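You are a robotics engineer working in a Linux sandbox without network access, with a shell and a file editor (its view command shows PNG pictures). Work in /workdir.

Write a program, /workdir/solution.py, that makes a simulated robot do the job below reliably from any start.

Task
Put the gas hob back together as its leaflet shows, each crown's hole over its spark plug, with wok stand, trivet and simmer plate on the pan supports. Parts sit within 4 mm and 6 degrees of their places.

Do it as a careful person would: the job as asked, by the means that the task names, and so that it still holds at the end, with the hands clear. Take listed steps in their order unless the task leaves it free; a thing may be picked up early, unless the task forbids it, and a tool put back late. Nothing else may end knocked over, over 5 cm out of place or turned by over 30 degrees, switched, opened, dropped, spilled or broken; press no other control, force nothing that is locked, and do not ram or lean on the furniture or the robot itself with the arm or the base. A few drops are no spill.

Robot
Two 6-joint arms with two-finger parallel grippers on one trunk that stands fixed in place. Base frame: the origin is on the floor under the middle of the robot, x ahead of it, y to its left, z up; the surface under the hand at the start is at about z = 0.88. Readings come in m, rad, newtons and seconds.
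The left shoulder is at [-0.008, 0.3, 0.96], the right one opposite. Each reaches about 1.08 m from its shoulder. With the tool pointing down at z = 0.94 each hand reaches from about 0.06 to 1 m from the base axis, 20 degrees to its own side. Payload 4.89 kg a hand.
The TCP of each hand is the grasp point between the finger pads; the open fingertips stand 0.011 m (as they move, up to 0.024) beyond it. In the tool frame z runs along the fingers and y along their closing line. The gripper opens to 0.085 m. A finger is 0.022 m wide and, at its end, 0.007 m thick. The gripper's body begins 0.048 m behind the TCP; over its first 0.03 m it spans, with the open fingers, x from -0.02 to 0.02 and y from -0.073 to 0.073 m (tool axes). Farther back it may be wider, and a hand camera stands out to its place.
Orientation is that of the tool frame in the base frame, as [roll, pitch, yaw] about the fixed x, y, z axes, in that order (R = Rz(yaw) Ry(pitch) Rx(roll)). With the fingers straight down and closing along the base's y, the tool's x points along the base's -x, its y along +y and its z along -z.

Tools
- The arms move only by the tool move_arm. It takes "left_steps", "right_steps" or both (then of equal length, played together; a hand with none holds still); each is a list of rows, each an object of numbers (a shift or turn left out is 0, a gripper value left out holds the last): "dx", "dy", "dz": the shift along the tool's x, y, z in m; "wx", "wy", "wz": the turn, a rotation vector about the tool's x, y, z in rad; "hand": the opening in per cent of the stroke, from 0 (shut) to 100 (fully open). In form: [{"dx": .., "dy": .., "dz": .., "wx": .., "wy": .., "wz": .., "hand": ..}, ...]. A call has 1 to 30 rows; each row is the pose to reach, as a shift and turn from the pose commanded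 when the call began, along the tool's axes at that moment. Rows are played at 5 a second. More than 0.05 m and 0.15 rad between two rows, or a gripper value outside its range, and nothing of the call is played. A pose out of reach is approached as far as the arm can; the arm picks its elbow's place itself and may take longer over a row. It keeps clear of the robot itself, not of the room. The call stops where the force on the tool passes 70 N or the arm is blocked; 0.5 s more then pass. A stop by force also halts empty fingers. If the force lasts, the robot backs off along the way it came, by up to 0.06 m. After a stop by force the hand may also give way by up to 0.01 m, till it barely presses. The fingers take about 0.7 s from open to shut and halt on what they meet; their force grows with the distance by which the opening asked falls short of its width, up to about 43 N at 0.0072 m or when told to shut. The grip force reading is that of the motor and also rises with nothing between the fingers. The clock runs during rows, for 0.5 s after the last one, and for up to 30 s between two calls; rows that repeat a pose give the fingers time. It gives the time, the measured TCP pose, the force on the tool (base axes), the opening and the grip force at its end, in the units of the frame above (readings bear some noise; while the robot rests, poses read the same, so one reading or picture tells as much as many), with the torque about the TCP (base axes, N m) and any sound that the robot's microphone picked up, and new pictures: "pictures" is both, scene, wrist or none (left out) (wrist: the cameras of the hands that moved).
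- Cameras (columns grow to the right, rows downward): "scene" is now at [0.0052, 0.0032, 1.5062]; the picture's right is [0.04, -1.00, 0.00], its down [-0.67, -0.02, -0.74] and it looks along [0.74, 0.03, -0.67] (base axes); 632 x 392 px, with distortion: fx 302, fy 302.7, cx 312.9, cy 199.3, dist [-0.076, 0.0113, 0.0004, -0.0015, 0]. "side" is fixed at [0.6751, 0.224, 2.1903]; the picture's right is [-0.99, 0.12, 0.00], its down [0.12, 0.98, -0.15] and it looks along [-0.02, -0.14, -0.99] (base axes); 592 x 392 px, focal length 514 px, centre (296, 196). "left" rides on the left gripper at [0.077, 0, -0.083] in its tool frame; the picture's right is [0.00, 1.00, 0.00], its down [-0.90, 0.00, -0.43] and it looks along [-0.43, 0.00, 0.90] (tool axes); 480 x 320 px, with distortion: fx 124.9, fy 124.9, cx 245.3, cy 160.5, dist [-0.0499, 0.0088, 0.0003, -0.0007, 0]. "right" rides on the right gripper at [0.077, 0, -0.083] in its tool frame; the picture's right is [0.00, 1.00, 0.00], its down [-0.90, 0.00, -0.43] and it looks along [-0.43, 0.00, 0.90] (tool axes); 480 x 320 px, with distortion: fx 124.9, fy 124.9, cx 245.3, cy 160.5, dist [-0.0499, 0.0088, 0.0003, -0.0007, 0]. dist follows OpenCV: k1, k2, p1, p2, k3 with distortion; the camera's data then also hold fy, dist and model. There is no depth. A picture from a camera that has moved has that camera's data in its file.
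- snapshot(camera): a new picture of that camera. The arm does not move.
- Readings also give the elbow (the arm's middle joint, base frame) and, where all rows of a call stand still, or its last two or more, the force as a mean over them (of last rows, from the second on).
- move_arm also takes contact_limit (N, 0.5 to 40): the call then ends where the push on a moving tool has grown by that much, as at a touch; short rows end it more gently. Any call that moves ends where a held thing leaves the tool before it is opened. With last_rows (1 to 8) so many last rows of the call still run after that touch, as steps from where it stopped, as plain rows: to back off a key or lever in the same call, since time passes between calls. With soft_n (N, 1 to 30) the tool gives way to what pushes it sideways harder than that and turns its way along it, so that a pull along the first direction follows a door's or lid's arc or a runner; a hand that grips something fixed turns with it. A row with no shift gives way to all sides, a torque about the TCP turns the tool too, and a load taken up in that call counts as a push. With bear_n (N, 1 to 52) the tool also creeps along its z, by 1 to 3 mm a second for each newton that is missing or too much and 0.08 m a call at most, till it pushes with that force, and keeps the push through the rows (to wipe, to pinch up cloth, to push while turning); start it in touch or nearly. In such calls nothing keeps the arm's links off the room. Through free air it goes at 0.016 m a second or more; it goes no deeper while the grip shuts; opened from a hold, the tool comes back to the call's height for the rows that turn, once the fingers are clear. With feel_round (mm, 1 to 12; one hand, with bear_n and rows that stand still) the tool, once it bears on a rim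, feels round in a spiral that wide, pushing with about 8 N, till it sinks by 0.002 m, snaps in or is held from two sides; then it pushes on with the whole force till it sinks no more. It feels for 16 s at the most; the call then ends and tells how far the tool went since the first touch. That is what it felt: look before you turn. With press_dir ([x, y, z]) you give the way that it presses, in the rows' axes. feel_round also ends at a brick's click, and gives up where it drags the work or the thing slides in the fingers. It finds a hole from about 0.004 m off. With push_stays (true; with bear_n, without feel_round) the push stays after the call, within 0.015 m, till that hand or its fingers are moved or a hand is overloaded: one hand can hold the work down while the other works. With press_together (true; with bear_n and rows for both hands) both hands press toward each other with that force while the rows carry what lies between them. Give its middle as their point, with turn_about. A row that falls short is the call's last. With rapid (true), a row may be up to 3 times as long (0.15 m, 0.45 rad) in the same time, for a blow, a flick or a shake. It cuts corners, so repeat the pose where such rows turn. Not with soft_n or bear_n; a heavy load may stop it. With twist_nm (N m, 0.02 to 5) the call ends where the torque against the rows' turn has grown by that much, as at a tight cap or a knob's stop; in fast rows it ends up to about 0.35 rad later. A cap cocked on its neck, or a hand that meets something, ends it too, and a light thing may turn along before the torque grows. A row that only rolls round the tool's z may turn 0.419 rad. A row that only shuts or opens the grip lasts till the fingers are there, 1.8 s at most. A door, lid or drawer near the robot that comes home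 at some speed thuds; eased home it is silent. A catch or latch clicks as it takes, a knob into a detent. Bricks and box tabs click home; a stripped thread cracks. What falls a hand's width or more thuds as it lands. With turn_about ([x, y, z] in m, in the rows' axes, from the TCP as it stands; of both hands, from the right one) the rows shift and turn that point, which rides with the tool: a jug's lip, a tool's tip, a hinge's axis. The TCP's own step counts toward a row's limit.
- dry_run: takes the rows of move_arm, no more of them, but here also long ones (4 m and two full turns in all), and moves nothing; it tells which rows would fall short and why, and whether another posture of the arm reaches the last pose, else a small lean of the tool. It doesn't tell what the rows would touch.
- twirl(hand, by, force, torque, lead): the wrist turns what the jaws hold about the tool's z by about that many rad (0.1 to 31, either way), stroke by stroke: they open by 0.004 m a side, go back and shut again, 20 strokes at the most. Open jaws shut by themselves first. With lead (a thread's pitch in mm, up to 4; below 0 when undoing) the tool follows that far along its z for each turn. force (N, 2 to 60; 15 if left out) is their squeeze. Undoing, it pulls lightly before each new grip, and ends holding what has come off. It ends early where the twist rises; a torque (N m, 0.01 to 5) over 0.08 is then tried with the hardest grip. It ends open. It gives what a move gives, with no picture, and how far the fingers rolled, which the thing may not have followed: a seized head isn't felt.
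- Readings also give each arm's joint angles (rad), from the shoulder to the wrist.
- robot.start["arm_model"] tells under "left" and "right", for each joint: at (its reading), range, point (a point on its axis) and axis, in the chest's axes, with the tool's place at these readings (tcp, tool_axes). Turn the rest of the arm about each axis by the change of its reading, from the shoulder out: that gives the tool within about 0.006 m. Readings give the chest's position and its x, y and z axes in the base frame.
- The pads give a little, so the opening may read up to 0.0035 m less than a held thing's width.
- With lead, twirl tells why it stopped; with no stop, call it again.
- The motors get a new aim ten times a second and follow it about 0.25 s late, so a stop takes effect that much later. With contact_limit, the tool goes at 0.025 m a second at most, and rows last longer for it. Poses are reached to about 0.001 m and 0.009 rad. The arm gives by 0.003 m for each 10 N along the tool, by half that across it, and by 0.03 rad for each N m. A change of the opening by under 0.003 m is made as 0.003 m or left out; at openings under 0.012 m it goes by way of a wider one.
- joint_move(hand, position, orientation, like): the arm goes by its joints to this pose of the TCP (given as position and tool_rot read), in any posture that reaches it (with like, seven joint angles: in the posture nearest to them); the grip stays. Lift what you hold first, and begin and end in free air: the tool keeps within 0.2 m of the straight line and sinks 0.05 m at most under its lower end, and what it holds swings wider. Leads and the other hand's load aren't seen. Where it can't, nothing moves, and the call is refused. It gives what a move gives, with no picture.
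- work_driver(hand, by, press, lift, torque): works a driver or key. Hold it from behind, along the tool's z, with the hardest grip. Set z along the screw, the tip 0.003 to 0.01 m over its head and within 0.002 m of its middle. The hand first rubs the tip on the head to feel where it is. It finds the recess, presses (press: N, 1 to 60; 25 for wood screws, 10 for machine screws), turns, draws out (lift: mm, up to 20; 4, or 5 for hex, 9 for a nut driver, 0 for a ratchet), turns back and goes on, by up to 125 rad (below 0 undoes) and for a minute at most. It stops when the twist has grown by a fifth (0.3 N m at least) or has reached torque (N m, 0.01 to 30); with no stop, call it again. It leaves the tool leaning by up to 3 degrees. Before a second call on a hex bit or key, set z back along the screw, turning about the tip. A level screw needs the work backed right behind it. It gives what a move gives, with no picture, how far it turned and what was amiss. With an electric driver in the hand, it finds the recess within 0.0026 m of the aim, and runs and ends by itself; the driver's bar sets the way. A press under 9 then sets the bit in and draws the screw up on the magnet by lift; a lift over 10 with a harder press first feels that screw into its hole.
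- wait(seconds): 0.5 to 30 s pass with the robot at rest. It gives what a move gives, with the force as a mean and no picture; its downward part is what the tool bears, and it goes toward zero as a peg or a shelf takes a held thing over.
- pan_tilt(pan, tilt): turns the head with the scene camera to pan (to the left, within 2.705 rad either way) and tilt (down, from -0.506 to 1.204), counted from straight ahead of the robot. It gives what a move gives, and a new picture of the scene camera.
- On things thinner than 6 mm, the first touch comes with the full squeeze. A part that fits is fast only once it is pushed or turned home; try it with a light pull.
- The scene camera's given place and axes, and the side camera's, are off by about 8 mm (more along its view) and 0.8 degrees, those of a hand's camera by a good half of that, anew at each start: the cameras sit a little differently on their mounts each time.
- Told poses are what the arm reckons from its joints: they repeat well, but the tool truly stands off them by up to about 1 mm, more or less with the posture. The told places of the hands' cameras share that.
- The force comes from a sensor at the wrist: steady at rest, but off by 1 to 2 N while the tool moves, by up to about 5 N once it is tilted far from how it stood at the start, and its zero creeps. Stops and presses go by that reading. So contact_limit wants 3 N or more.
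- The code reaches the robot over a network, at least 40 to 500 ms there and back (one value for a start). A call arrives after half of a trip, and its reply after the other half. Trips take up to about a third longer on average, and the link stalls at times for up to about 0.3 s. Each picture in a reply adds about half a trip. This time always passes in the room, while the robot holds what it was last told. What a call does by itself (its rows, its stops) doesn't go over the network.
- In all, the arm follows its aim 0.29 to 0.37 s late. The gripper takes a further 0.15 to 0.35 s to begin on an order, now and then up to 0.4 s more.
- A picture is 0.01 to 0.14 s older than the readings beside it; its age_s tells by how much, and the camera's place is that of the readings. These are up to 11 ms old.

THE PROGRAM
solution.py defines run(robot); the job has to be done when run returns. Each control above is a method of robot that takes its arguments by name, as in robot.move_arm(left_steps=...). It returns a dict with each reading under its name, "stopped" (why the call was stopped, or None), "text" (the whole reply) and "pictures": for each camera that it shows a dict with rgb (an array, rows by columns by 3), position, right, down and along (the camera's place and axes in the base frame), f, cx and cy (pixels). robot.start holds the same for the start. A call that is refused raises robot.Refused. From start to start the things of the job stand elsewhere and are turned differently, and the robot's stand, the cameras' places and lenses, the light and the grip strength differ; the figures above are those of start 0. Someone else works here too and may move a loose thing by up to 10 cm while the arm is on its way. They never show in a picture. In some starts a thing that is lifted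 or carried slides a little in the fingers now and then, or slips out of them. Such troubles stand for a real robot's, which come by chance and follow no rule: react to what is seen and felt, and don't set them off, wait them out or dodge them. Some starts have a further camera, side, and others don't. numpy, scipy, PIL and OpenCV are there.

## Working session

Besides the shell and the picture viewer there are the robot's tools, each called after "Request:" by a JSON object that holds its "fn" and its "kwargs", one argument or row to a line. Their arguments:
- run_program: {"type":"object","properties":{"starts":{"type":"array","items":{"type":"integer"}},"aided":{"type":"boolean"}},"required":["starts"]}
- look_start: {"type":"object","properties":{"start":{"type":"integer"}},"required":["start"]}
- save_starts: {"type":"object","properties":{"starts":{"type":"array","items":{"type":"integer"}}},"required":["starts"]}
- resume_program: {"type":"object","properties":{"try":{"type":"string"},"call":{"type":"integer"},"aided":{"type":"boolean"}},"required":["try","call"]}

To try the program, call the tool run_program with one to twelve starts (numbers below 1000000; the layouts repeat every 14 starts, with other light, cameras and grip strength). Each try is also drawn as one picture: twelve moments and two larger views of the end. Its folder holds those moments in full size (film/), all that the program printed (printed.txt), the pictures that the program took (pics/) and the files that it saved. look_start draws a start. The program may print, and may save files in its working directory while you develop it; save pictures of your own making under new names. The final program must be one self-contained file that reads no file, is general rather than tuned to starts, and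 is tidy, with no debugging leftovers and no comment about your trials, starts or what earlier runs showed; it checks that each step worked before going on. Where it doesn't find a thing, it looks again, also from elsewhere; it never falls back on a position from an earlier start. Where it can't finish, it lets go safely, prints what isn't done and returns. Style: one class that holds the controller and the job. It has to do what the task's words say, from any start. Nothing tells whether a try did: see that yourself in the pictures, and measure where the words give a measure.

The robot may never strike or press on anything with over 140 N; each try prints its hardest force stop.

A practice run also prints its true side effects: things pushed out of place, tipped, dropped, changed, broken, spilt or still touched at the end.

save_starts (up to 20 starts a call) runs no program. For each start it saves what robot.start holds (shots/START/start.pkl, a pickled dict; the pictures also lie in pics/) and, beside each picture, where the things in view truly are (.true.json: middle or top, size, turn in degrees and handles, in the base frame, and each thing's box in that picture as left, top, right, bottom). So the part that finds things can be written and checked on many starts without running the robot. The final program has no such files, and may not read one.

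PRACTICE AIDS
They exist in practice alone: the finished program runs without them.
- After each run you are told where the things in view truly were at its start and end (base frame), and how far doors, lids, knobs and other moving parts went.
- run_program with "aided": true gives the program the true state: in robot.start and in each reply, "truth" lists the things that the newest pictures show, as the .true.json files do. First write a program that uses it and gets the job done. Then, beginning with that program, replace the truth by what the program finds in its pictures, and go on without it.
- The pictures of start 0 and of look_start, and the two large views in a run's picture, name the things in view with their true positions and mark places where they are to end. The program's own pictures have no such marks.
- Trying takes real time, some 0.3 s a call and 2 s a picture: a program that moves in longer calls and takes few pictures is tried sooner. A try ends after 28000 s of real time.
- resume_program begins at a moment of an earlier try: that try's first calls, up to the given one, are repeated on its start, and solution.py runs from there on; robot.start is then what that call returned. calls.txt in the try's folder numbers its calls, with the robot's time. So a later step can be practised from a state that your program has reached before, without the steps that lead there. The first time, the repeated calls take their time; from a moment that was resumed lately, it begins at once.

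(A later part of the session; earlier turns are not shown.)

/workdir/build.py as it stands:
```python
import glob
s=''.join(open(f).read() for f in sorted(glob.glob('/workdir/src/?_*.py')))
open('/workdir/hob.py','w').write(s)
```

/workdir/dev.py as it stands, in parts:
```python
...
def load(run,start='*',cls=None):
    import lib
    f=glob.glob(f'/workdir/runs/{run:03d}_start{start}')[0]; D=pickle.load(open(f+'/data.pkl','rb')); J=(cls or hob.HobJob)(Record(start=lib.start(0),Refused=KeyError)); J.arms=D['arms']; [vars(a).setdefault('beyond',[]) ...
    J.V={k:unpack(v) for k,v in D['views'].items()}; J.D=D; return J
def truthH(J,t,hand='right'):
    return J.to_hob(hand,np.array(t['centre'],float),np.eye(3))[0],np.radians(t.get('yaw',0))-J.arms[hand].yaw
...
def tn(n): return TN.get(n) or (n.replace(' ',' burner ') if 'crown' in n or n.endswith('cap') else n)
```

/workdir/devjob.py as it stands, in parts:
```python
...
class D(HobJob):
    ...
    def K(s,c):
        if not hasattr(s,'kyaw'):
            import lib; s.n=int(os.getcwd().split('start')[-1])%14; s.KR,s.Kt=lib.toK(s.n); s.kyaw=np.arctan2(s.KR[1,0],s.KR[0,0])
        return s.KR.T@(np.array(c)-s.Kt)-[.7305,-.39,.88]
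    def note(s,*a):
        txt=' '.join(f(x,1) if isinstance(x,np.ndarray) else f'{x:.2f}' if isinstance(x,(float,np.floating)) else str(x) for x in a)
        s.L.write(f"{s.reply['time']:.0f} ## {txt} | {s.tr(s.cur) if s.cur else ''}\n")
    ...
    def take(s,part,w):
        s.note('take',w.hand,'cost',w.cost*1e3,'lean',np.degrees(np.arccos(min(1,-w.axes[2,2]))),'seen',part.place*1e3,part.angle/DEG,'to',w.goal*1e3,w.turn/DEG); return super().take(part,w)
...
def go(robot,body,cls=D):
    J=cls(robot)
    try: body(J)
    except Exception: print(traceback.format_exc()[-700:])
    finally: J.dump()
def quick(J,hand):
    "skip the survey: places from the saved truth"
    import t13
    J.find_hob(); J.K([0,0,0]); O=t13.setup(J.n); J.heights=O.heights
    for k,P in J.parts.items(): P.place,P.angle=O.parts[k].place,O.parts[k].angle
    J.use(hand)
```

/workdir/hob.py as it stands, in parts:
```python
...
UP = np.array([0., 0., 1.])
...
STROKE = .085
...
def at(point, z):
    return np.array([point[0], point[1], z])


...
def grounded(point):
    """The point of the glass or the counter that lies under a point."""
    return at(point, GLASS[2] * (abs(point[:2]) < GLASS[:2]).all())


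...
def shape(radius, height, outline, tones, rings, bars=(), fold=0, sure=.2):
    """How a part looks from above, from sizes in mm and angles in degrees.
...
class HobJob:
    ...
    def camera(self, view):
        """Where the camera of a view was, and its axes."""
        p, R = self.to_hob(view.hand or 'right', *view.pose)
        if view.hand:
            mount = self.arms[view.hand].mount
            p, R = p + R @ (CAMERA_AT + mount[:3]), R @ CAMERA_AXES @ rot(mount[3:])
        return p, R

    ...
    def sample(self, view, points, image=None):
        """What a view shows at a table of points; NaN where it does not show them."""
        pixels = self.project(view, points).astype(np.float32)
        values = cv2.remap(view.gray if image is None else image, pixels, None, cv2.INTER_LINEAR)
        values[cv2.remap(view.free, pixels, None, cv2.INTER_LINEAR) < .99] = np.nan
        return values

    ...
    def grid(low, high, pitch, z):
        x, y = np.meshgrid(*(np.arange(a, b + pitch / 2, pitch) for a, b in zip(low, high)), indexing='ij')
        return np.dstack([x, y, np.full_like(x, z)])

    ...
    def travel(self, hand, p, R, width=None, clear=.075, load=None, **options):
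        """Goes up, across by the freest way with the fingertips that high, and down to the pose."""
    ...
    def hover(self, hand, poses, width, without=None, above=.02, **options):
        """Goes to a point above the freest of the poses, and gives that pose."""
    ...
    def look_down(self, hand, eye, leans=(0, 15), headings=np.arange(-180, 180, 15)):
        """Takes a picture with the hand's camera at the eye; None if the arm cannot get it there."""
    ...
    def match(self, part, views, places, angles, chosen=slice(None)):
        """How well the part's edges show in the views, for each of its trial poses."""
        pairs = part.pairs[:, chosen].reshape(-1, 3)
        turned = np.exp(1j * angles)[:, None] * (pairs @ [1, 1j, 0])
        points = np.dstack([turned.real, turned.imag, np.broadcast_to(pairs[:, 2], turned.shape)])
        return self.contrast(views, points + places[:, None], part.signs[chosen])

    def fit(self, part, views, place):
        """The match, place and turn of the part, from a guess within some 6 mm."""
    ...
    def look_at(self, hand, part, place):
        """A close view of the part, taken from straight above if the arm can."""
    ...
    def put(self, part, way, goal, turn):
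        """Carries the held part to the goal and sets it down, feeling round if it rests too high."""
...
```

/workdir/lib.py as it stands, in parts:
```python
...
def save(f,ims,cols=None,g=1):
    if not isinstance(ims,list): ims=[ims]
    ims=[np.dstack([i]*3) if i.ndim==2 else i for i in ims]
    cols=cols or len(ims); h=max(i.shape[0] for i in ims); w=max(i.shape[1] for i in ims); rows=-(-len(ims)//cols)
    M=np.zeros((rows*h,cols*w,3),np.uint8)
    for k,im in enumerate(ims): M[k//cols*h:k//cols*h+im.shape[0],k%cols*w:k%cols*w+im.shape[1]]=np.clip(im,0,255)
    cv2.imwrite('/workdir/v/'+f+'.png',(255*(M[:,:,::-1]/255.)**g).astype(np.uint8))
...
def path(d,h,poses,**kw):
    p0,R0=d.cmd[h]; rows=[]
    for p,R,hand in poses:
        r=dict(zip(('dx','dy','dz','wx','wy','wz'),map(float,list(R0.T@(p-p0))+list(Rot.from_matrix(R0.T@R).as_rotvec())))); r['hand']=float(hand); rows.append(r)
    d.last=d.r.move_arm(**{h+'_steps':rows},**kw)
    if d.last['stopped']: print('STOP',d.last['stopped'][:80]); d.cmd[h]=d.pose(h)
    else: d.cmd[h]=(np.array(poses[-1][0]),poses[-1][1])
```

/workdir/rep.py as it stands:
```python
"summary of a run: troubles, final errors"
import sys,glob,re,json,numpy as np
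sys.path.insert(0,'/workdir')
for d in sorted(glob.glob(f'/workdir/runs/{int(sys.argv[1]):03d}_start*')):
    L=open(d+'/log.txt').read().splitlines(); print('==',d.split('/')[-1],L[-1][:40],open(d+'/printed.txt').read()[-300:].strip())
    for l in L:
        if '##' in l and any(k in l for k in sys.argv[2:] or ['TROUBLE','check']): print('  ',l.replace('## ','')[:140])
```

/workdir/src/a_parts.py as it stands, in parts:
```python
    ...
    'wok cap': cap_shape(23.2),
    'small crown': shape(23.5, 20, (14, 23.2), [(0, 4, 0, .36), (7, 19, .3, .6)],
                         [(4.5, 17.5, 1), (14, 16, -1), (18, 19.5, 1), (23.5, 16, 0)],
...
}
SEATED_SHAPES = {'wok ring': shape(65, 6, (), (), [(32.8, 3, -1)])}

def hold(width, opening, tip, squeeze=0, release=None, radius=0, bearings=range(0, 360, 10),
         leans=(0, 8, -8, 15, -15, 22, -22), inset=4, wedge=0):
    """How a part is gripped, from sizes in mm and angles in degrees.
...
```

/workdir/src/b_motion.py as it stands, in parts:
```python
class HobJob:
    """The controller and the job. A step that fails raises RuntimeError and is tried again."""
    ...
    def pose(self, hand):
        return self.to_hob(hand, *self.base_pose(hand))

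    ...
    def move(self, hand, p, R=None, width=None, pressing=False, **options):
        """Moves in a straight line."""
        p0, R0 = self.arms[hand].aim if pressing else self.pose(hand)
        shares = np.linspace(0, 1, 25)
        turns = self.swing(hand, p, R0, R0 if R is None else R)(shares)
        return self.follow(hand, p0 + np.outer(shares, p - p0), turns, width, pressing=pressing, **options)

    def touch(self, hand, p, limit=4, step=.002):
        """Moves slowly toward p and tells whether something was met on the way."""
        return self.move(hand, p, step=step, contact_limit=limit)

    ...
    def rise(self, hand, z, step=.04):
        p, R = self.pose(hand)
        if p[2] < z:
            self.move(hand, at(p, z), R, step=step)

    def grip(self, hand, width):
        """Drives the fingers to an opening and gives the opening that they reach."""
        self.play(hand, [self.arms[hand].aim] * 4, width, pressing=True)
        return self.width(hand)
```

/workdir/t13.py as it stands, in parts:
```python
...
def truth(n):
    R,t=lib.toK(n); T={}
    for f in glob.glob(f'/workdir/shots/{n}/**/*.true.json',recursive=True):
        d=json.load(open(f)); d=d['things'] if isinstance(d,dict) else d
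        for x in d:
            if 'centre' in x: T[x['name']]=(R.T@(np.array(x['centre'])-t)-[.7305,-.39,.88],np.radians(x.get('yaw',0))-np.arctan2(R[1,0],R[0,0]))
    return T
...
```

```bash
cd /workdir && cat slides.py; cat > slides.py <<'E'
"in-hand drift per carry: from the lift to the hover"
import sys,glob,re,numpy as np
rx=re.compile(r'^(\d+) ([lr]) (\S+) \(([^)]*)\) dz\S+ w(\S+) F\([^)]*\) \(([^)]*)\) y(\S+) t(\S+)')
for run in sys.argv[1:]:
  for d in sorted(glob.glob(f'/workdir/runs/{int(run):03d}_start*')):
    out=[]; a=None; name=''
    L=open(d+'/log.txt').read().splitlines()
    for k,l in enumerate(L):
        if '## CARRY' in l: w=l.split(); name=w[3][0]+w[4][:2] if w[4][0].isalpha() else w[3][:3]
        m=rx.match(l)
        if not m: continue
        p,c=np.array(m[4].split(),float),np.array(m[6].split(),float); s=(int(m[1]),np.linalg.norm((c-p)[:2]),(c-p)[2],float(m[8]))
        if m[3]=='take': a=s
        if m[3]=='put/travel' and a and ('put/travel' not in L[k+1]):
            out.append(f"{name}:DROP{s[0]-a[0]}s" if 'left the' in l else f"{name}:{s[1]-a[1]:.0f},{s[2]-a[2]:.0f},t{s[3]-a[3]:.0f}"); a=None
    print(d[-11:],' '.join(out))
E
python slides.py 35 36 37 38 39
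```

```text
import sys,re,glob,numpy as np
for f in sorted(glob.glob(f'runs/{sys.argv[1]}_start*/log.txt')):
    out=[]; last=None
    for l in open(f):
        if '## CARRY' in l: name=' '.join(l.split()[3:5])
        m=re.match(r'(\d+) (\w) (\S+) \((.*?)\) dz\S+ w(\S+) F\(.*?\) \((.*?)\) y(\S+) t(\d+)',l)
        if not m: continue
        d=np.array(m[4].split(),float)-np.array(m[6].split(),float); cur=(np.hypot(*d[:2]),d[2],int(m[8]))
        if m[3].endswith('take'): last=cur
        if 'put/travel' in m[3] and last: out.append(f'{m[1]}:{cur[0]-last[0]:.0f},{cur[1]-last[1]:.0f},{cur[2]}')
    print(f[5:-8],' '.join(out))
/035_start0 wcr:-0,-0,t-1 scr:0,-0,t0 lcr:1,-0,t-1 scr:1,0,t0 mcr:-0,0,t0 mcr:-0,1,t0 mca:0,0,t0 wri:-1,-1,t0 wca:0,0,t0 sca:-2,0,t0
/035_start2 wcr:0,-1,t0 scr:1,-1,t-1 mcr:0,1,t0 mcr:0,0,t-1 lcr:288,-28,t0 lcr:287,-29,t0 lcr:287,-29,t0 lcr:286,-28,t0 lcr:0,0,t0
/036_start0 
/036_start2 
/037_start0 tri:-1,0,t0 wst:-1,-0,t1 spl:-1,0,t0
/037_start2 
/038_start0 lcr:1,1,t0
038_start12 lcr:-2,0,t0
/038_start2 
/038_start9 wst:-0,-0,t0 tri:0,-0,t0 spl:0,-0,t0
/039_start0 wcr:0,1,t0 scr:2,-0,t2 lcr:1,-0,t0 mcr:0,0,t0 mcr:0,-0,t0 mca:-0,0,t0 wri:-1,0,t0 wca:DROP3s sca:-1,0,t0
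/039_start2 wcr:DROP2s scr:1,-1,t0 mcr:-0,-0,t0 mcr:0,-0,t0 wcr:0,-0,t0 lcr:-0,0,t0 lcr:-0,0,t0 wri:DROP1s mca:-0,0,t0 wri:-0,-0,t0 sca:0,-0,t0 sca:DROP3s
/039_start3 wcr:0,-0,t1 scr:-0,0,t-1 mcr:0,1,t-1 mcr:0,0,t0 lcr:0,0,t0 lcr:1,-1,t0 wri:0,0,t1 sca:1,-2,t2 mca:DROP3s
/039_start9 wcr:-1,-0,t0 mcr:DROP2s scr:1,1,t0 mcr:-0,-0,t0 lcr:-1,0,t0 mca:DROP3s sca:0,0,t0 wri:1,-1,t0
```

```bash
cd /workdir
cat > t15.py <<'E'
from dev import *
ims=[]
for n,name,t0 in((3,'medium cap',663),(9,'medium cap',343),(0,'wok cap',407),(2,'wok ring',621)):
    J=load(39,n); ks=[k for k,v in J.V.items() if name in k and v.time>t0 and 'look_at' in k]
    v=J.V[ks[0]]; print(n,ks[0],J.camera(v)[0]*1e3)
    c=truthH(J,v.truth[tn('small cap' if n==2 else name)],v.hand)[0]
    g=J.grid(c[:2]-.11,c[:2]+.11,.0006,c[2]+.002)
    ims.append(np.nan_to_num(J.sample(v,g,v.rgb))[::-1,::-1].astype(np.uint8))
save('a',ims,4,.45)
for n in(0,2,3,9):
    J=load(39,n); v=[v for k,v in J.V.items() if 'wok ring sits' in k][0]; g=J.parts['wok ring'].goal; out=[]
    for r in(32.8,33.5,34.2,35,35.7):
        s,p,a=J.fit(Record(**shape(65,6,(),(),[(r,3,-1)])),[v],g); out.append(f'{r}: {s:.2f} {(p-truthH(J,v.truth[tn("wok ring")],v.hand)[0])[:2].round(4)*1e3}')
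    print(' | '.join(out))
E
python t15.py
```

```text
3 093 medium cap approach/locate/look_at [123.8145 158.0756 138.552 ]
9 048 medium cap approach/locate/look_at [123.4464 147.0642 134.1342]
0 057 wok cap approach/locate/look_at [-73.3332 159.4592 135.7844]
2 072 wok ring approach/locate/look_at [-72.6361 170.1019 184.9134]
32.8: 0.22 [2.9 0.3] | 33.5: 0.24 [-0.2  2.9] | 34.2: 0.22 [0.2 1.6] | 35: 0.26 [0.2 0.6] | 35.7: 0.23 [-0.1  0.6]
32.8: 0.20 [1.2 2.2] | 33.5: 0.21 [0.6 1.8] | 34.2: 0.21 [0.8 0.5] | 35: 0.25 [ 1.3 -0.3] | 35.7: 0.22 [ 0.8 -0.5]
32.8: 0.24 [2.8 0.8] | 33.5: 0.24 [2.4 0.6] | 34.2: 0.23 [ 1.1 -0.4] | 35: 0.27 [ 0.1 -0.1] | 35.7: 0.24 [0.2 0.1]
32.8: 0.22 [-0.6  2.8] | 33.5: 0.23 [-0.6  2.1] | 34.2: 0.26 [-0.1  0.3] | 35: 0.28 [-0.1  0.3] | 35.7: 0.20 [-0.4  0.3]
```

View /workdir/v/a.png

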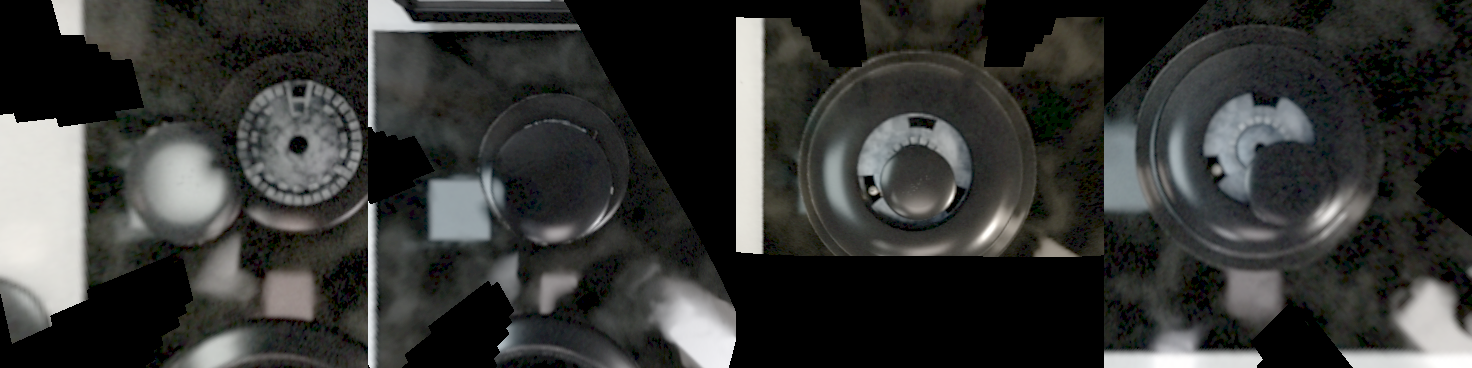

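```bash
cd /workdir && sed -i "s/\[(32.8, 3, -1)\])}/[(35, 3, -1)])}/" src/a_parts.py && python build.py && cat > solution.py <<'E'
import sys,os; sys.path.insert(0,'/workdir')
from devjob import *
def body(J):
    quick(J,'right'); h='right'
    def truth(P):
        t={t['name']:t for t in J.reply['truth']}[tn(P.name)]; return J.K(t['centre']),t
    def pick(P):
        J.look_at(h,P,P.place); c,t=truth(P); P.place=grounded(c)
        o=[(P.place+p,R) for _,p,R in P.hold.poses if R[2,2]<-.999]
        p,R=J.hover(h,o,P.hold.opening,P,.03,pictures='wrist'); c,t=truth(P); d=grounded(c)-P.place; P.place=P.place+d
        w=Record(hand=h,offset=p+d-P.place,axes=R,cost=0,goal=P.goal,turn=0); J.way=w; HobJob.take(J,P,w); return w
    for name,home in(('wok cap',(-.0,.0)),('small crown',(-.06,.0))):
        P=J.parts[name]; J.cur=name; sq=P.hold.squeeze
        for mode,step,squeeze in (('fast',.04,sq),('slow',.012,sq),('fast',.04,sq),('hard',.04,0),('fast',.04,sq),('slow',.012,sq),('hard',.04,0))[:7 if 'cap' in name else 3]:
            P.hold.squeeze=squeeze; out=[]
            try:
                w=pick(P); t0=J.reply['time']; z0=(truth(P)[0]-J.pose(h)[0])[2]
                if P.place[1]>.29: J.travel(h,at(home,.085),w.axes); out.append('T')
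                for k in range(6 if step>.02 else 2):
                    J.move(h,np.array([(.08,-.08)[k%2],0,.085]),w.axes,step=step); out.append(f"{((truth(P)[0]-J.pose(h)[0])[2]-z0)*1e3:.0f}")
                g=at(home,.005); J.move(h,g+w.offset+.015*UP,w.axes); J.touch(h,g+w.offset-.005*UP,4,.004); J.grip(h,P.hold.opening); J.rise(h,.06)
            except RuntimeError as e: out.append(f"DROP {J.reply['time']-t0:.0f}s "+str(e)[:20]); J.move(h,J.pose(h)[0]+.02*UP,None,STROKE)
            J.held=None; P.place=grounded(truth(P)[0]); J.note('RES',mode,' '.join(out))
        if 'cap' in name:
            for d in((0,0,.135),(0,0,.25),(.06,.06,.2),(-.07,-.05,.2)): J.look_down(h,P.place+d)
            w=pick(P); J.put(P,w,np.array([-.17,.01,.005]),0.)
def run(robot): go(robot,body)
E
```

```text
(no output)
```

Request:
{"fn": "run_program", "kwargs": {
  "starts": [0,3,9,8],
  "aided": true
}}

```text
start 0: the program ran to its end; ended at 393 s after 178 calls; force stops 0; side effects: none; picture: runs/040_start0/film.png
truly, at the start (base frame, m): medium burner crown middle [0.909, 0.172, 0.889], turned 86.0 degrees; medium burner cap middle [0.809, -0.062, 0.882], turned -90.0 degrees; wok burner crown middle [0.665, 0.255, 0.891], turned -98.0 degrees; wok centre cap middle [0.613, 0.06, 0.882], turned -90.0 degrees; wok burner ring middle [0.615, -0.028, 0.883], turned -90.0 degrees; large burner crown middle [0.795, 0.094, 0.889], turned -153.0 degrees; large burner cap middle [0.738, -0.013, 0.882], turned -90.0 degrees; small burner crown middle [0.536, 0.148, 0.89], turned -10.0 degrees; small burner cap middle [0.839, -0.002, 0.882], turned -90.0 degrees; left pan support middle [1.031, -0.28, 1.077], turned -89.0 degrees; right pan support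 middle [1.031, -0.56, 1.078], turned -90.0 degrees; wok stand middle [0.4, 0.252, 0.901], turned -77.0 degrees; brass trivet middle [0.454, 0.015, 0.888], turned -93.0 degrees; simmer plate middle [0.364, 0.103, 0.89], turned 133.0 degrees
truly, at the end (base frame, m): medium burner crown middle [0.909, 0.172, 0.889], turned 86.0 degrees; medium burner cap middle [0.809, -0.062, 0.882], turned -90.0 degrees; wok burner crown middle [0.665, 0.255, 0.891], turned -98.0 degrees; wok centre cap middle [0.563, -0.38, 0.902], turned -87.0 degrees; wok burner ring middle [0.615, -0.028, 0.883], turned -90.0 degrees; large burner crown middle [0.795, 0.094, 0.889], turned -153.0 degrees; large burner cap middle [0.738, -0.013, 0.882], turned -90.0 degrees; small burner crown middle [0.673, -0.391, 0.896], turned -10.0 degrees; small burner cap middle [0.839, -0.002, 0.882], turned -90.0 degrees; left pan support middle [1.031, -0.28, 1.077], turned -89.0 degrees; right pan support middle [1.031, -0.56, 1.078], turned -90.0 degrees; wok stand middle [0.4, 0.252, 0.901], turned -77.0 degrees; brass trivet middle [0.454, 0.015, 0.888], turned -93.0 degrees; simmer plate middle [0.364, 0.103, 0.89], turned 133.0 degrees; medium burner knob middle [0.533, -0.39, 0.896], turned to 0.0 degrees (shut 0.0, open 270.0); wok burner knob middle [0.533, -0.45, 0.896], turned to 0.0 degrees (shut 0.0, open 270.0)
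truly, parts that move: medium burner knob turns from 0 (shut) to 270 (open) degrees: 0 at the start, 0 to 0 on the way, 0 at the end; wok burner knob turns from 0 (shut) to 270 (open) degrees: 0 at the start, 0 to 0 on the way, 0 at the end; top pan unit pan drawer slides from 0 (shut) to 475 (open) mm: 0 at the start, 0 to 0 on the way, 0 at the end

start 3: the program ran to its end; ended at 51 s after 20 calls; force stops 0; side effects: none; picture: runs/040_start3/film.png
truly, at the start (base frame, m): medium burner crown middle [0.918, 0.2, 0.889], turned -25.0 degrees; medium burner cap middle [0.809, 0.038, 0.882], turned -90.0 degrees; wok burner crown middle [0.577, 0.379, 0.891], turned -72.0 degrees; wok centre cap middle [0.574, 0.165, 0.882], turned -90.0 degrees; wok burner ring middle [0.577, 0.077, 0.883], turned -90.0 degrees; large burner crown middle [0.795, 0.193, 0.889], turned -153.0 degrees; large burner cap middle [0.722, 0.067, 0.882], turned -90.0 degrees; small burner crown middle [0.552, 0.238, 0.89], turned 2.0 degrees; small burner cap middle [0.839, 0.098, 0.882], turned -90.0 degrees; left pan support middle [1.031, -0.18, 1.077], turned -89.0 degrees; right pan support middle [1.031, -0.461, 1.078], turned -90.0 degrees; wok stand middle [0.361, 0.353, 0.901], turned -81.0 degrees; brass trivet middle [0.436, 0.096, 0.888], turned -91.0 degrees; simmer plate middle [0.351, 0.171, 0.89], turned 131.0 degrees; soap bar middle [0.66, 0.243, 0.893], turned -36.0 degrees
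truly, at the end (base frame, m): medium burner crown middle [0.918, 0.2, 0.889], turned -25.0 degrees; medium burner cap middle [0.809, 0.038, 0.882], turned -90.0 degrees; wok burner crown middle [0.577, 0.379, 0.891], turned -72.0 degrees; wok centre cap middle [0.57, 0.167, 0.882], turned -97.0 degrees; wok burner ring middle [0.577, 0.077, 0.883], turned -90.0 degrees; large burner crown middle [0.795, 0.193, 0.889], turned -153.0 degrees; large burner cap middle [0.722, 0.067, 0.882], turned -90.0 degrees; small burner crown middle [0.552, 0.238, 0.89], turned 2.0 degrees; small burner cap middle [0.839, 0.098, 0.882], turned -90.0 degrees; left pan support middle [1.031, -0.18, 1.077], turned -89.0 degrees; right pan support middle [1.031, -0.461, 1.078], turned -90.0 degrees; wok stand middle [0.361, 0.353, 0.901], turned -81.0 degrees; brass trivet middle [0.436, 0.096, 0.888], turned -91.0 degrees; simmer plate middle [0.351, 0.171, 0.89], turned 131.0 degrees; soap bar middle [0.66, 0.243, 0.893], turned -36.0 degrees; steel wool scourer middle [0.786, 0.282, 0.896]
truly, parts that move: medium burner knob turns from 0 (shut) to 270 (open) degrees: 0 at the start, 0 to 0 on the way, 0 at the end; wok burner knob turns from 0 (shut) to 270 (open) degrees: 0 at the start, 0 to 0 on the way, 0 at the end
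rkdir/hob.py", line 364, in follow
    raise RuntimeError(stopped)
RuntimeError: stopped in row 8 (right hand): the held thing left the tool; the commanded pose is now the measured one

During handling of the above exception, another exception occurred:

Traceback (most recent call last):
  File "/workdir/devjob.py", line 38, in go
    try: body(J)
         ~~~~^^^
  File "solution.py", line 22, in body
    except RuntimeError as e: out.append(f"DROP {J.reply['time']-t0:.0f}s "+str(e)[:20]); J.move(h,J.pose(h)[0]+.02*UP,None,STROKE)
                                                                 ^^
UnboundLocalError: cannot access local variable 't0' where it is not associated with a value

start 9: the program ran to its end; ended at 405 s after 177 calls; force stops 0; side effects: none; picture: runs/040_start9/film.png
truly, at the start (base frame, m): medium burner crown middle [0.898, -0.476, 0.889], turned 47.0 degrees; medium burner cap middle [0.705, -0.51, 0.882], turned -135.0 degrees; wok burner crown middle [0.849, -0.167, 0.891], turned -136.0 degrees; wok centre cap middle [0.764, -0.09, 0.882], turned 25.0 degrees; wok burner ring middle [0.592, -0.348, 0.883], turned -135.0 degrees; large burner crown middle [0.809, -0.392, 0.889], turned 158.0 degrees; large burner cap middle [0.689, -0.425, 0.882], turned -135.0 degrees; small burner crown middle [0.658, -0.219, 0.89], turned -43.0 degrees; small burner cap middle [0.769, -0.488, 0.882], turned -135.0 degrees; left pan support middle [0.709, -0.821, 1.077], turned -134.0 degrees; right pan support middle [0.51, -1.019, 1.078], turned -135.0 degrees; wok stand middle [0.622, 0.031, 0.901], turned -136.0 degrees; brass trivet middle [0.518, -0.21, 0.888], turned -139.0 degrees; simmer plate middle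 [0.519, -0.093, 0.89], turned 108.0 degrees; medium burner knob middle [0.278, -0.547, 0.896], turned to 0.0 degrees (shut 0.0, open 270.0); hood fan switch middle [0.38, -0.558, 1.609], slid to 0.0 (shut 0.0, open 0.028)
truly, at the end (base frame, m): medium burner crown middle [0.898, -0.476, 0.889], turned 47.0 degrees; medium burner cap middle [0.705, -0.51, 0.882], turned -135.0 degrees; wok burner crown middle [0.849, -0.167, 0.891], turned -136.0 degrees; wok centre cap middle [0.32, -0.56, 0.888], turned 32.0 degrees; wok burner ring middle [0.592, -0.348, 0.883], turned -135.0 degrees; large burner crown middle [0.809, -0.392, 0.889], turned 158.0 degrees; large burner cap middle [0.689, -0.425, 0.882], turned -135.0 degrees; small burner crown middle [0.375, -0.644, 0.896], turned -42.0 degrees; small burner cap middle [0.769, -0.488, 0.882], turned -135.0 degrees; left pan support middle [0.709, -0.821, 1.077], turned -134.0 degrees; right pan support middle [0.51, -1.019, 1.078], turned -135.0 degrees; wok stand middle [0.622, 0.031, 0.901], turned -136.0 degrees; brass trivet middle [0.518, -0.21, 0.888], turned -139.0 degrees; simmer plate middle [0.519, -0.093, 0.89], turned 108.0 degrees; medium burner knob middle [0.278, -0.547, 0.896], turned to 0.0 degrees (shut 0.0, open 270.0); wok burner knob middle [0.236, -0.589, 0.896], turned to 0.0 degrees (shut 0.0, open 270.0)
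truly, parts that move: medium burner knob turns from 0 (shut) to 270 (open) degrees: 0 at the start, 0 to 0 on the way, 0 at the end; hood fan switch slides from 0 (shut) to 28 (open) mm: 0 at the start, 0 to 0 on the way, 0 at the end; wok burner knob turns from 0 (shut) to 270 (open) degrees: 0 at the start, 0 to 0 on the way, 0 at the end; top pan unit pan drawer slides from 0 (shut) to 475 (open) mm: 0 at the start, 0 to 0 on the way, 0 at the end

start 8: the program ran to its end; ended at 415 s after 187 calls; force stops 0; side effects: none; picture: runs/040_start8/film.png
truly, at the start (base frame, m): medium burner crown middle [0.921, 0.173, 0.889], turned 114.0 degrees; medium burner cap middle [0.809, -0.062, 0.882], turned -90.0 degrees; wok burner crown middle [0.672, 0.247, 0.891], turned -90.0 degrees; wok centre cap middle [0.541, 0.272, 0.882], turned -73.0 degrees; wok burner ring middle [0.608, -0.02, 0.883], turned -92.0 degrees; large burner crown middle [0.808, 0.095, 0.889], turned -162.0 degrees; large burner cap middle [0.738, -0.013, 0.882], turned -90.0 degrees; small burner crown middle [0.531, 0.151, 0.89], turned 0.0 degrees; small burner cap middle [0.839, -0.002, 0.882], turned -90.0 degrees; left pan support middle [1.031, -0.28, 1.077], turned -89.0 degrees; right pan support middle [1.031, -0.56, 1.078], turned -90.0 degrees; wok stand middle [0.406, 0.244, 0.901], turned -92.0 degrees; brass trivet middle [0.44, 0.002, 0.888], turned -91.0 degrees; simmer plate middle [0.369, 0.091, 0.89], turned 134.0 degrees; medium burner knob middle [0.533, -0.39, 0.896], turned to 0.0 degrees (shut 0.0, open 270.0); wok burner knob middle [0.533, -0.45, 0.896], turned to 0.0 degrees (shut 0.0, open 270.0)
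truly, at the end (base frame, m): medium burner crown middle [0.921, 0.173, 0.889], turned 114.0 degrees; medium burner cap middle [0.809, -0.062, 0.882], turned -90.0 degrees; wok burner crown middle [0.672, 0.247, 0.891], turned -90.0 degrees; wok centre cap middle [0.562, -0.378, 0.902], turned -72.0 degrees; wok burner ring middle [0.608, -0.02, 0.883], turned -92.0 degrees; large burner crown middle [0.808, 0.095, 0.889], turned -162.0 degrees; large burner cap middle [0.738, -0.013, 0.882], turned -90.0 degrees; small burner crown middle [0.671, -0.389, 0.896], turned 1.0 degrees; small burner cap middle [0.839, -0.002, 0.882], turned -90.0 degrees; left pan support middle [1.031, -0.28, 1.077], turned -89.0 degrees; right pan support middle [1.031, -0.56, 1.078], turned -90.0 degrees; wok stand middle [0.406, 0.244, 0.901], turned -92.0 degrees; brass trivet middle [0.44, 0.002, 0.888], turned -91.0 degrees; simmer plate middle [0.369, 0.091, 0.89], turned 134.0 degrees; medium burner knob middle [0.533, -0.39, 0.896], turned to 0.0 degrees (shut 0.0, open 270.0); wok burner knob middle [0.533, -0.45, 0.896], turned to 0.0 degrees (shut 0.0, open 270.0)
truly, parts that move: medium burner knob turns from 0 (shut) to 270 (open) degrees: 0 at the start, 0 to 0 on the way, 0 at the end; wok burner knob turns from 0 (shut) to 270 (open) degrees: 0 at the start, 0 to 0 on the way, 0 at the end; top pan unit pan drawer slides from 0 (shut) to 475 (open) mm: 0 at the start, 0 to 0 on the way, 0 at the end
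```

```bash
cd /workdir && python rep.py 40 RES 2>&1 | head -120; cat solution.py
```

```text
== 040_start0 392 ## real 575.17 18.91 | (-57.5 -1.0 1 
   81 RES fast T 1 1 0 0 0 1 | (0.5 0.0 8.0) y-91 t0
   110 RES slow 0 1 | (0.5 1.0 8.0) y-90 t0
   143 RES fast 0 0 0 1 1 -0 | (-0.5 0.0 8.0) y-90 t0
   177 RES hard -0 -0 0 0 0 -0 | (0.5 1.0 8.0) y-90 t0
   193 RES fast DROP 34s stopped in row 8 (ri | (-6.5 -1.0 8.0) y-93 t0
   222 RES slow 1 -0 | (0.5 1.0 8.0) y-92 t0
   256 RES hard 1 0 1 -0 0 1 | (0.5 -1.0 8.0) y-92 t0
   332 RES fast T -0 -0 -1 -0 -0 0 | (-59.5 0.0 16.0) y-9 t0
   360 RES slow 1 1 | (-60.5 0.0 16.0) y-9 t0
   392 RES fast 0 -1 2 2 2 3 | (-57.5 -1.0 16.0) y-10 t0
== 040_start3 50 ## real 65.59 4.29 | (-160.5 457.0 2. body
    except RuntimeError as e: out.append(f"DROP {J.reply['time']-t0:.0f}s "+str(e)[:20]); J.move(h,J.pose(h)[0]+.02*UP,None,STROKE)
                                                                 ^^
UnboundLocalError: cannot access local variable 't0' where it is not associated with a value
== 040_start8 415 ## real 593.65 18.66 | (-59.5 1.0 16 
   87 RES fast T -0 1 -0 1 1 1 | (0.5 1.0 8.0) y-73 t0
   116 RES slow 1 -0 | (-0.5 0.0 8.0) y-73 t0
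   149 RES fast 0 0 -0 -0 -0 -1 | (-0.5 0.0 8.0) y-73 t0
   182 RES hard -0 0 0 0 -0 -0 | (0.5 1.0 8.0) y-73 t0
   216 RES fast 1 0 1 0 0 0 | (-0.5 -1.0 8.0) y-74 t0
   245 RES slow 0 0 | (-0.5 0.0 8.0) y-74 t0
   279 RES hard -0 -0 -0 0 -0 0 | (-0.5 -1.0 8.0) y-74 t0
   355 RES fast T 0 0 -0 0 0 0 | (-59.5 0.0 16.0) y0 t0
   383 RES slow -0 1 | (-59.5 1.0 16.0) y0 t0
   415 RES fast 0 -0 0 -1 -0 0 | (-59.5 1.0 16.0) y1 t0
== 040_start9 405 ## real 578.76 19.05 | (-59.6 0.1 16 
   82 RES fast T 1 1 0 0 1 0 | (0.5 0.8 8.0) y69 t0
   112 RES slow 0 1 | (0.5 0.8 8.0) y69 t0
   148 RES fast 0 1 0 1 0 0 | (0.5 -0.6 8.0) y69 t0
   183 RES hard -0 -0 0 0 0 -0 | (-0.2 0.1 8.0) y69 t0
   218 RES fast 1 0 1 1 -0 0 | (0.5 0.8 8.0) y69 t0
   248 RES slow 0 -0 | (0.5 -0.6 8.0) y69 t0
   283 RES hard 0 1 1 0 0 0 | (1.2 0.1 8.0) y69 t0
   338 RES fast DROP 72s stopped in row 7 (ri | (-158.6 500.7 10.0) y3 t0
   371 RES slow T 0 0 | (-60.3 0.8 16.0) y3 t0
   405 RES fast -0 -0 -1 -0 -0 -1 | (-59.6 0.1 16.0) y3 t0
import sys,os; sys.path.insert(0,'/workdir')
from devjob import *
def body(J):
    quick(J,'right'); h='right'
    def truth(P):
        t={t['name']:t for t in J.reply['truth']}[tn(P.name)]; return J.K(t['centre']),t
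    def pick(P):
        J.look_at(h,P,P.place); c,t=truth(P); P.place=grounded(c)
        o=[(P.place+p,R) for _,p,R in P.hold.poses if R[2,2]<-.999]
        p,R=J.hover(h,o,P.hold.opening,P,.03,pictures='wrist'); c,t=truth(P); d=grounded(c)-P.place; P.place=P.place+d
        w=Record(hand=h,offset=p+d-P.place,axes=R,cost=0,goal=P.goal,turn=0); J.way=w; HobJob.take(J,P,w); return w
    for name,home in(('wok cap',(-.0,.0)),('small crown',(-.06,.0))):
        P=J.parts[name]; J.cur=name; sq=P.hold.squeeze
        for mode,step,squeeze in (('fast',.04,sq),('slow',.012,sq),('fast',.04,sq),('hard',.04,0),('fast',.04,sq),('slow',.012,sq),('hard',.04,0))[:7 if 'cap' in name else 3]:
            P.hold.squeeze=squeeze; out=[]
            try:
                w=pick(P); t0=J.reply['time']; z0=(truth(P)[0]-J.pose(h)[0])[2]
                if P.place[1]>.29: J.travel(h,at(home,.085),w.axes); out.append('T')
                for k in range(6 if step>.02 else 2):
                    J.move(h,np.array([(.08,-.08)[k%2],0,.085]),w.axes,step=step); out.append(f"{((truth(P)[0]-J.pose(h)[0])[2]-z0)*1e3:.0f}")
                g=at(home,.005); J.move(h,g+w.offset+.015*UP,w.axes); J.touch(h,g+w.offset-.005*UP,4,.004); J.grip(h,P.hold.opening); J.rise(h,.06)
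            except RuntimeError as e: out.append(f"DROP {J.reply['time']-t0:.0f}s "+str(e)[:20]); J.move(h,J.pose(h)[0]+.02*UP,None,STROKE)
            J.held=None; P.place=grounded(truth(P)[0]); J.note('RES',mode,' '.join(out))
        if 'cap' in name:
            for d in((0,0,.135),(0,0,.25),(.06,.06,.2),(-.07,-.05,.2)): J.look_down(h,P.place+d)
            w=pick(P); J.put(P,w,np.array([-.17,.01,.005]),0.)
def run(robot): go(robot,body)
```

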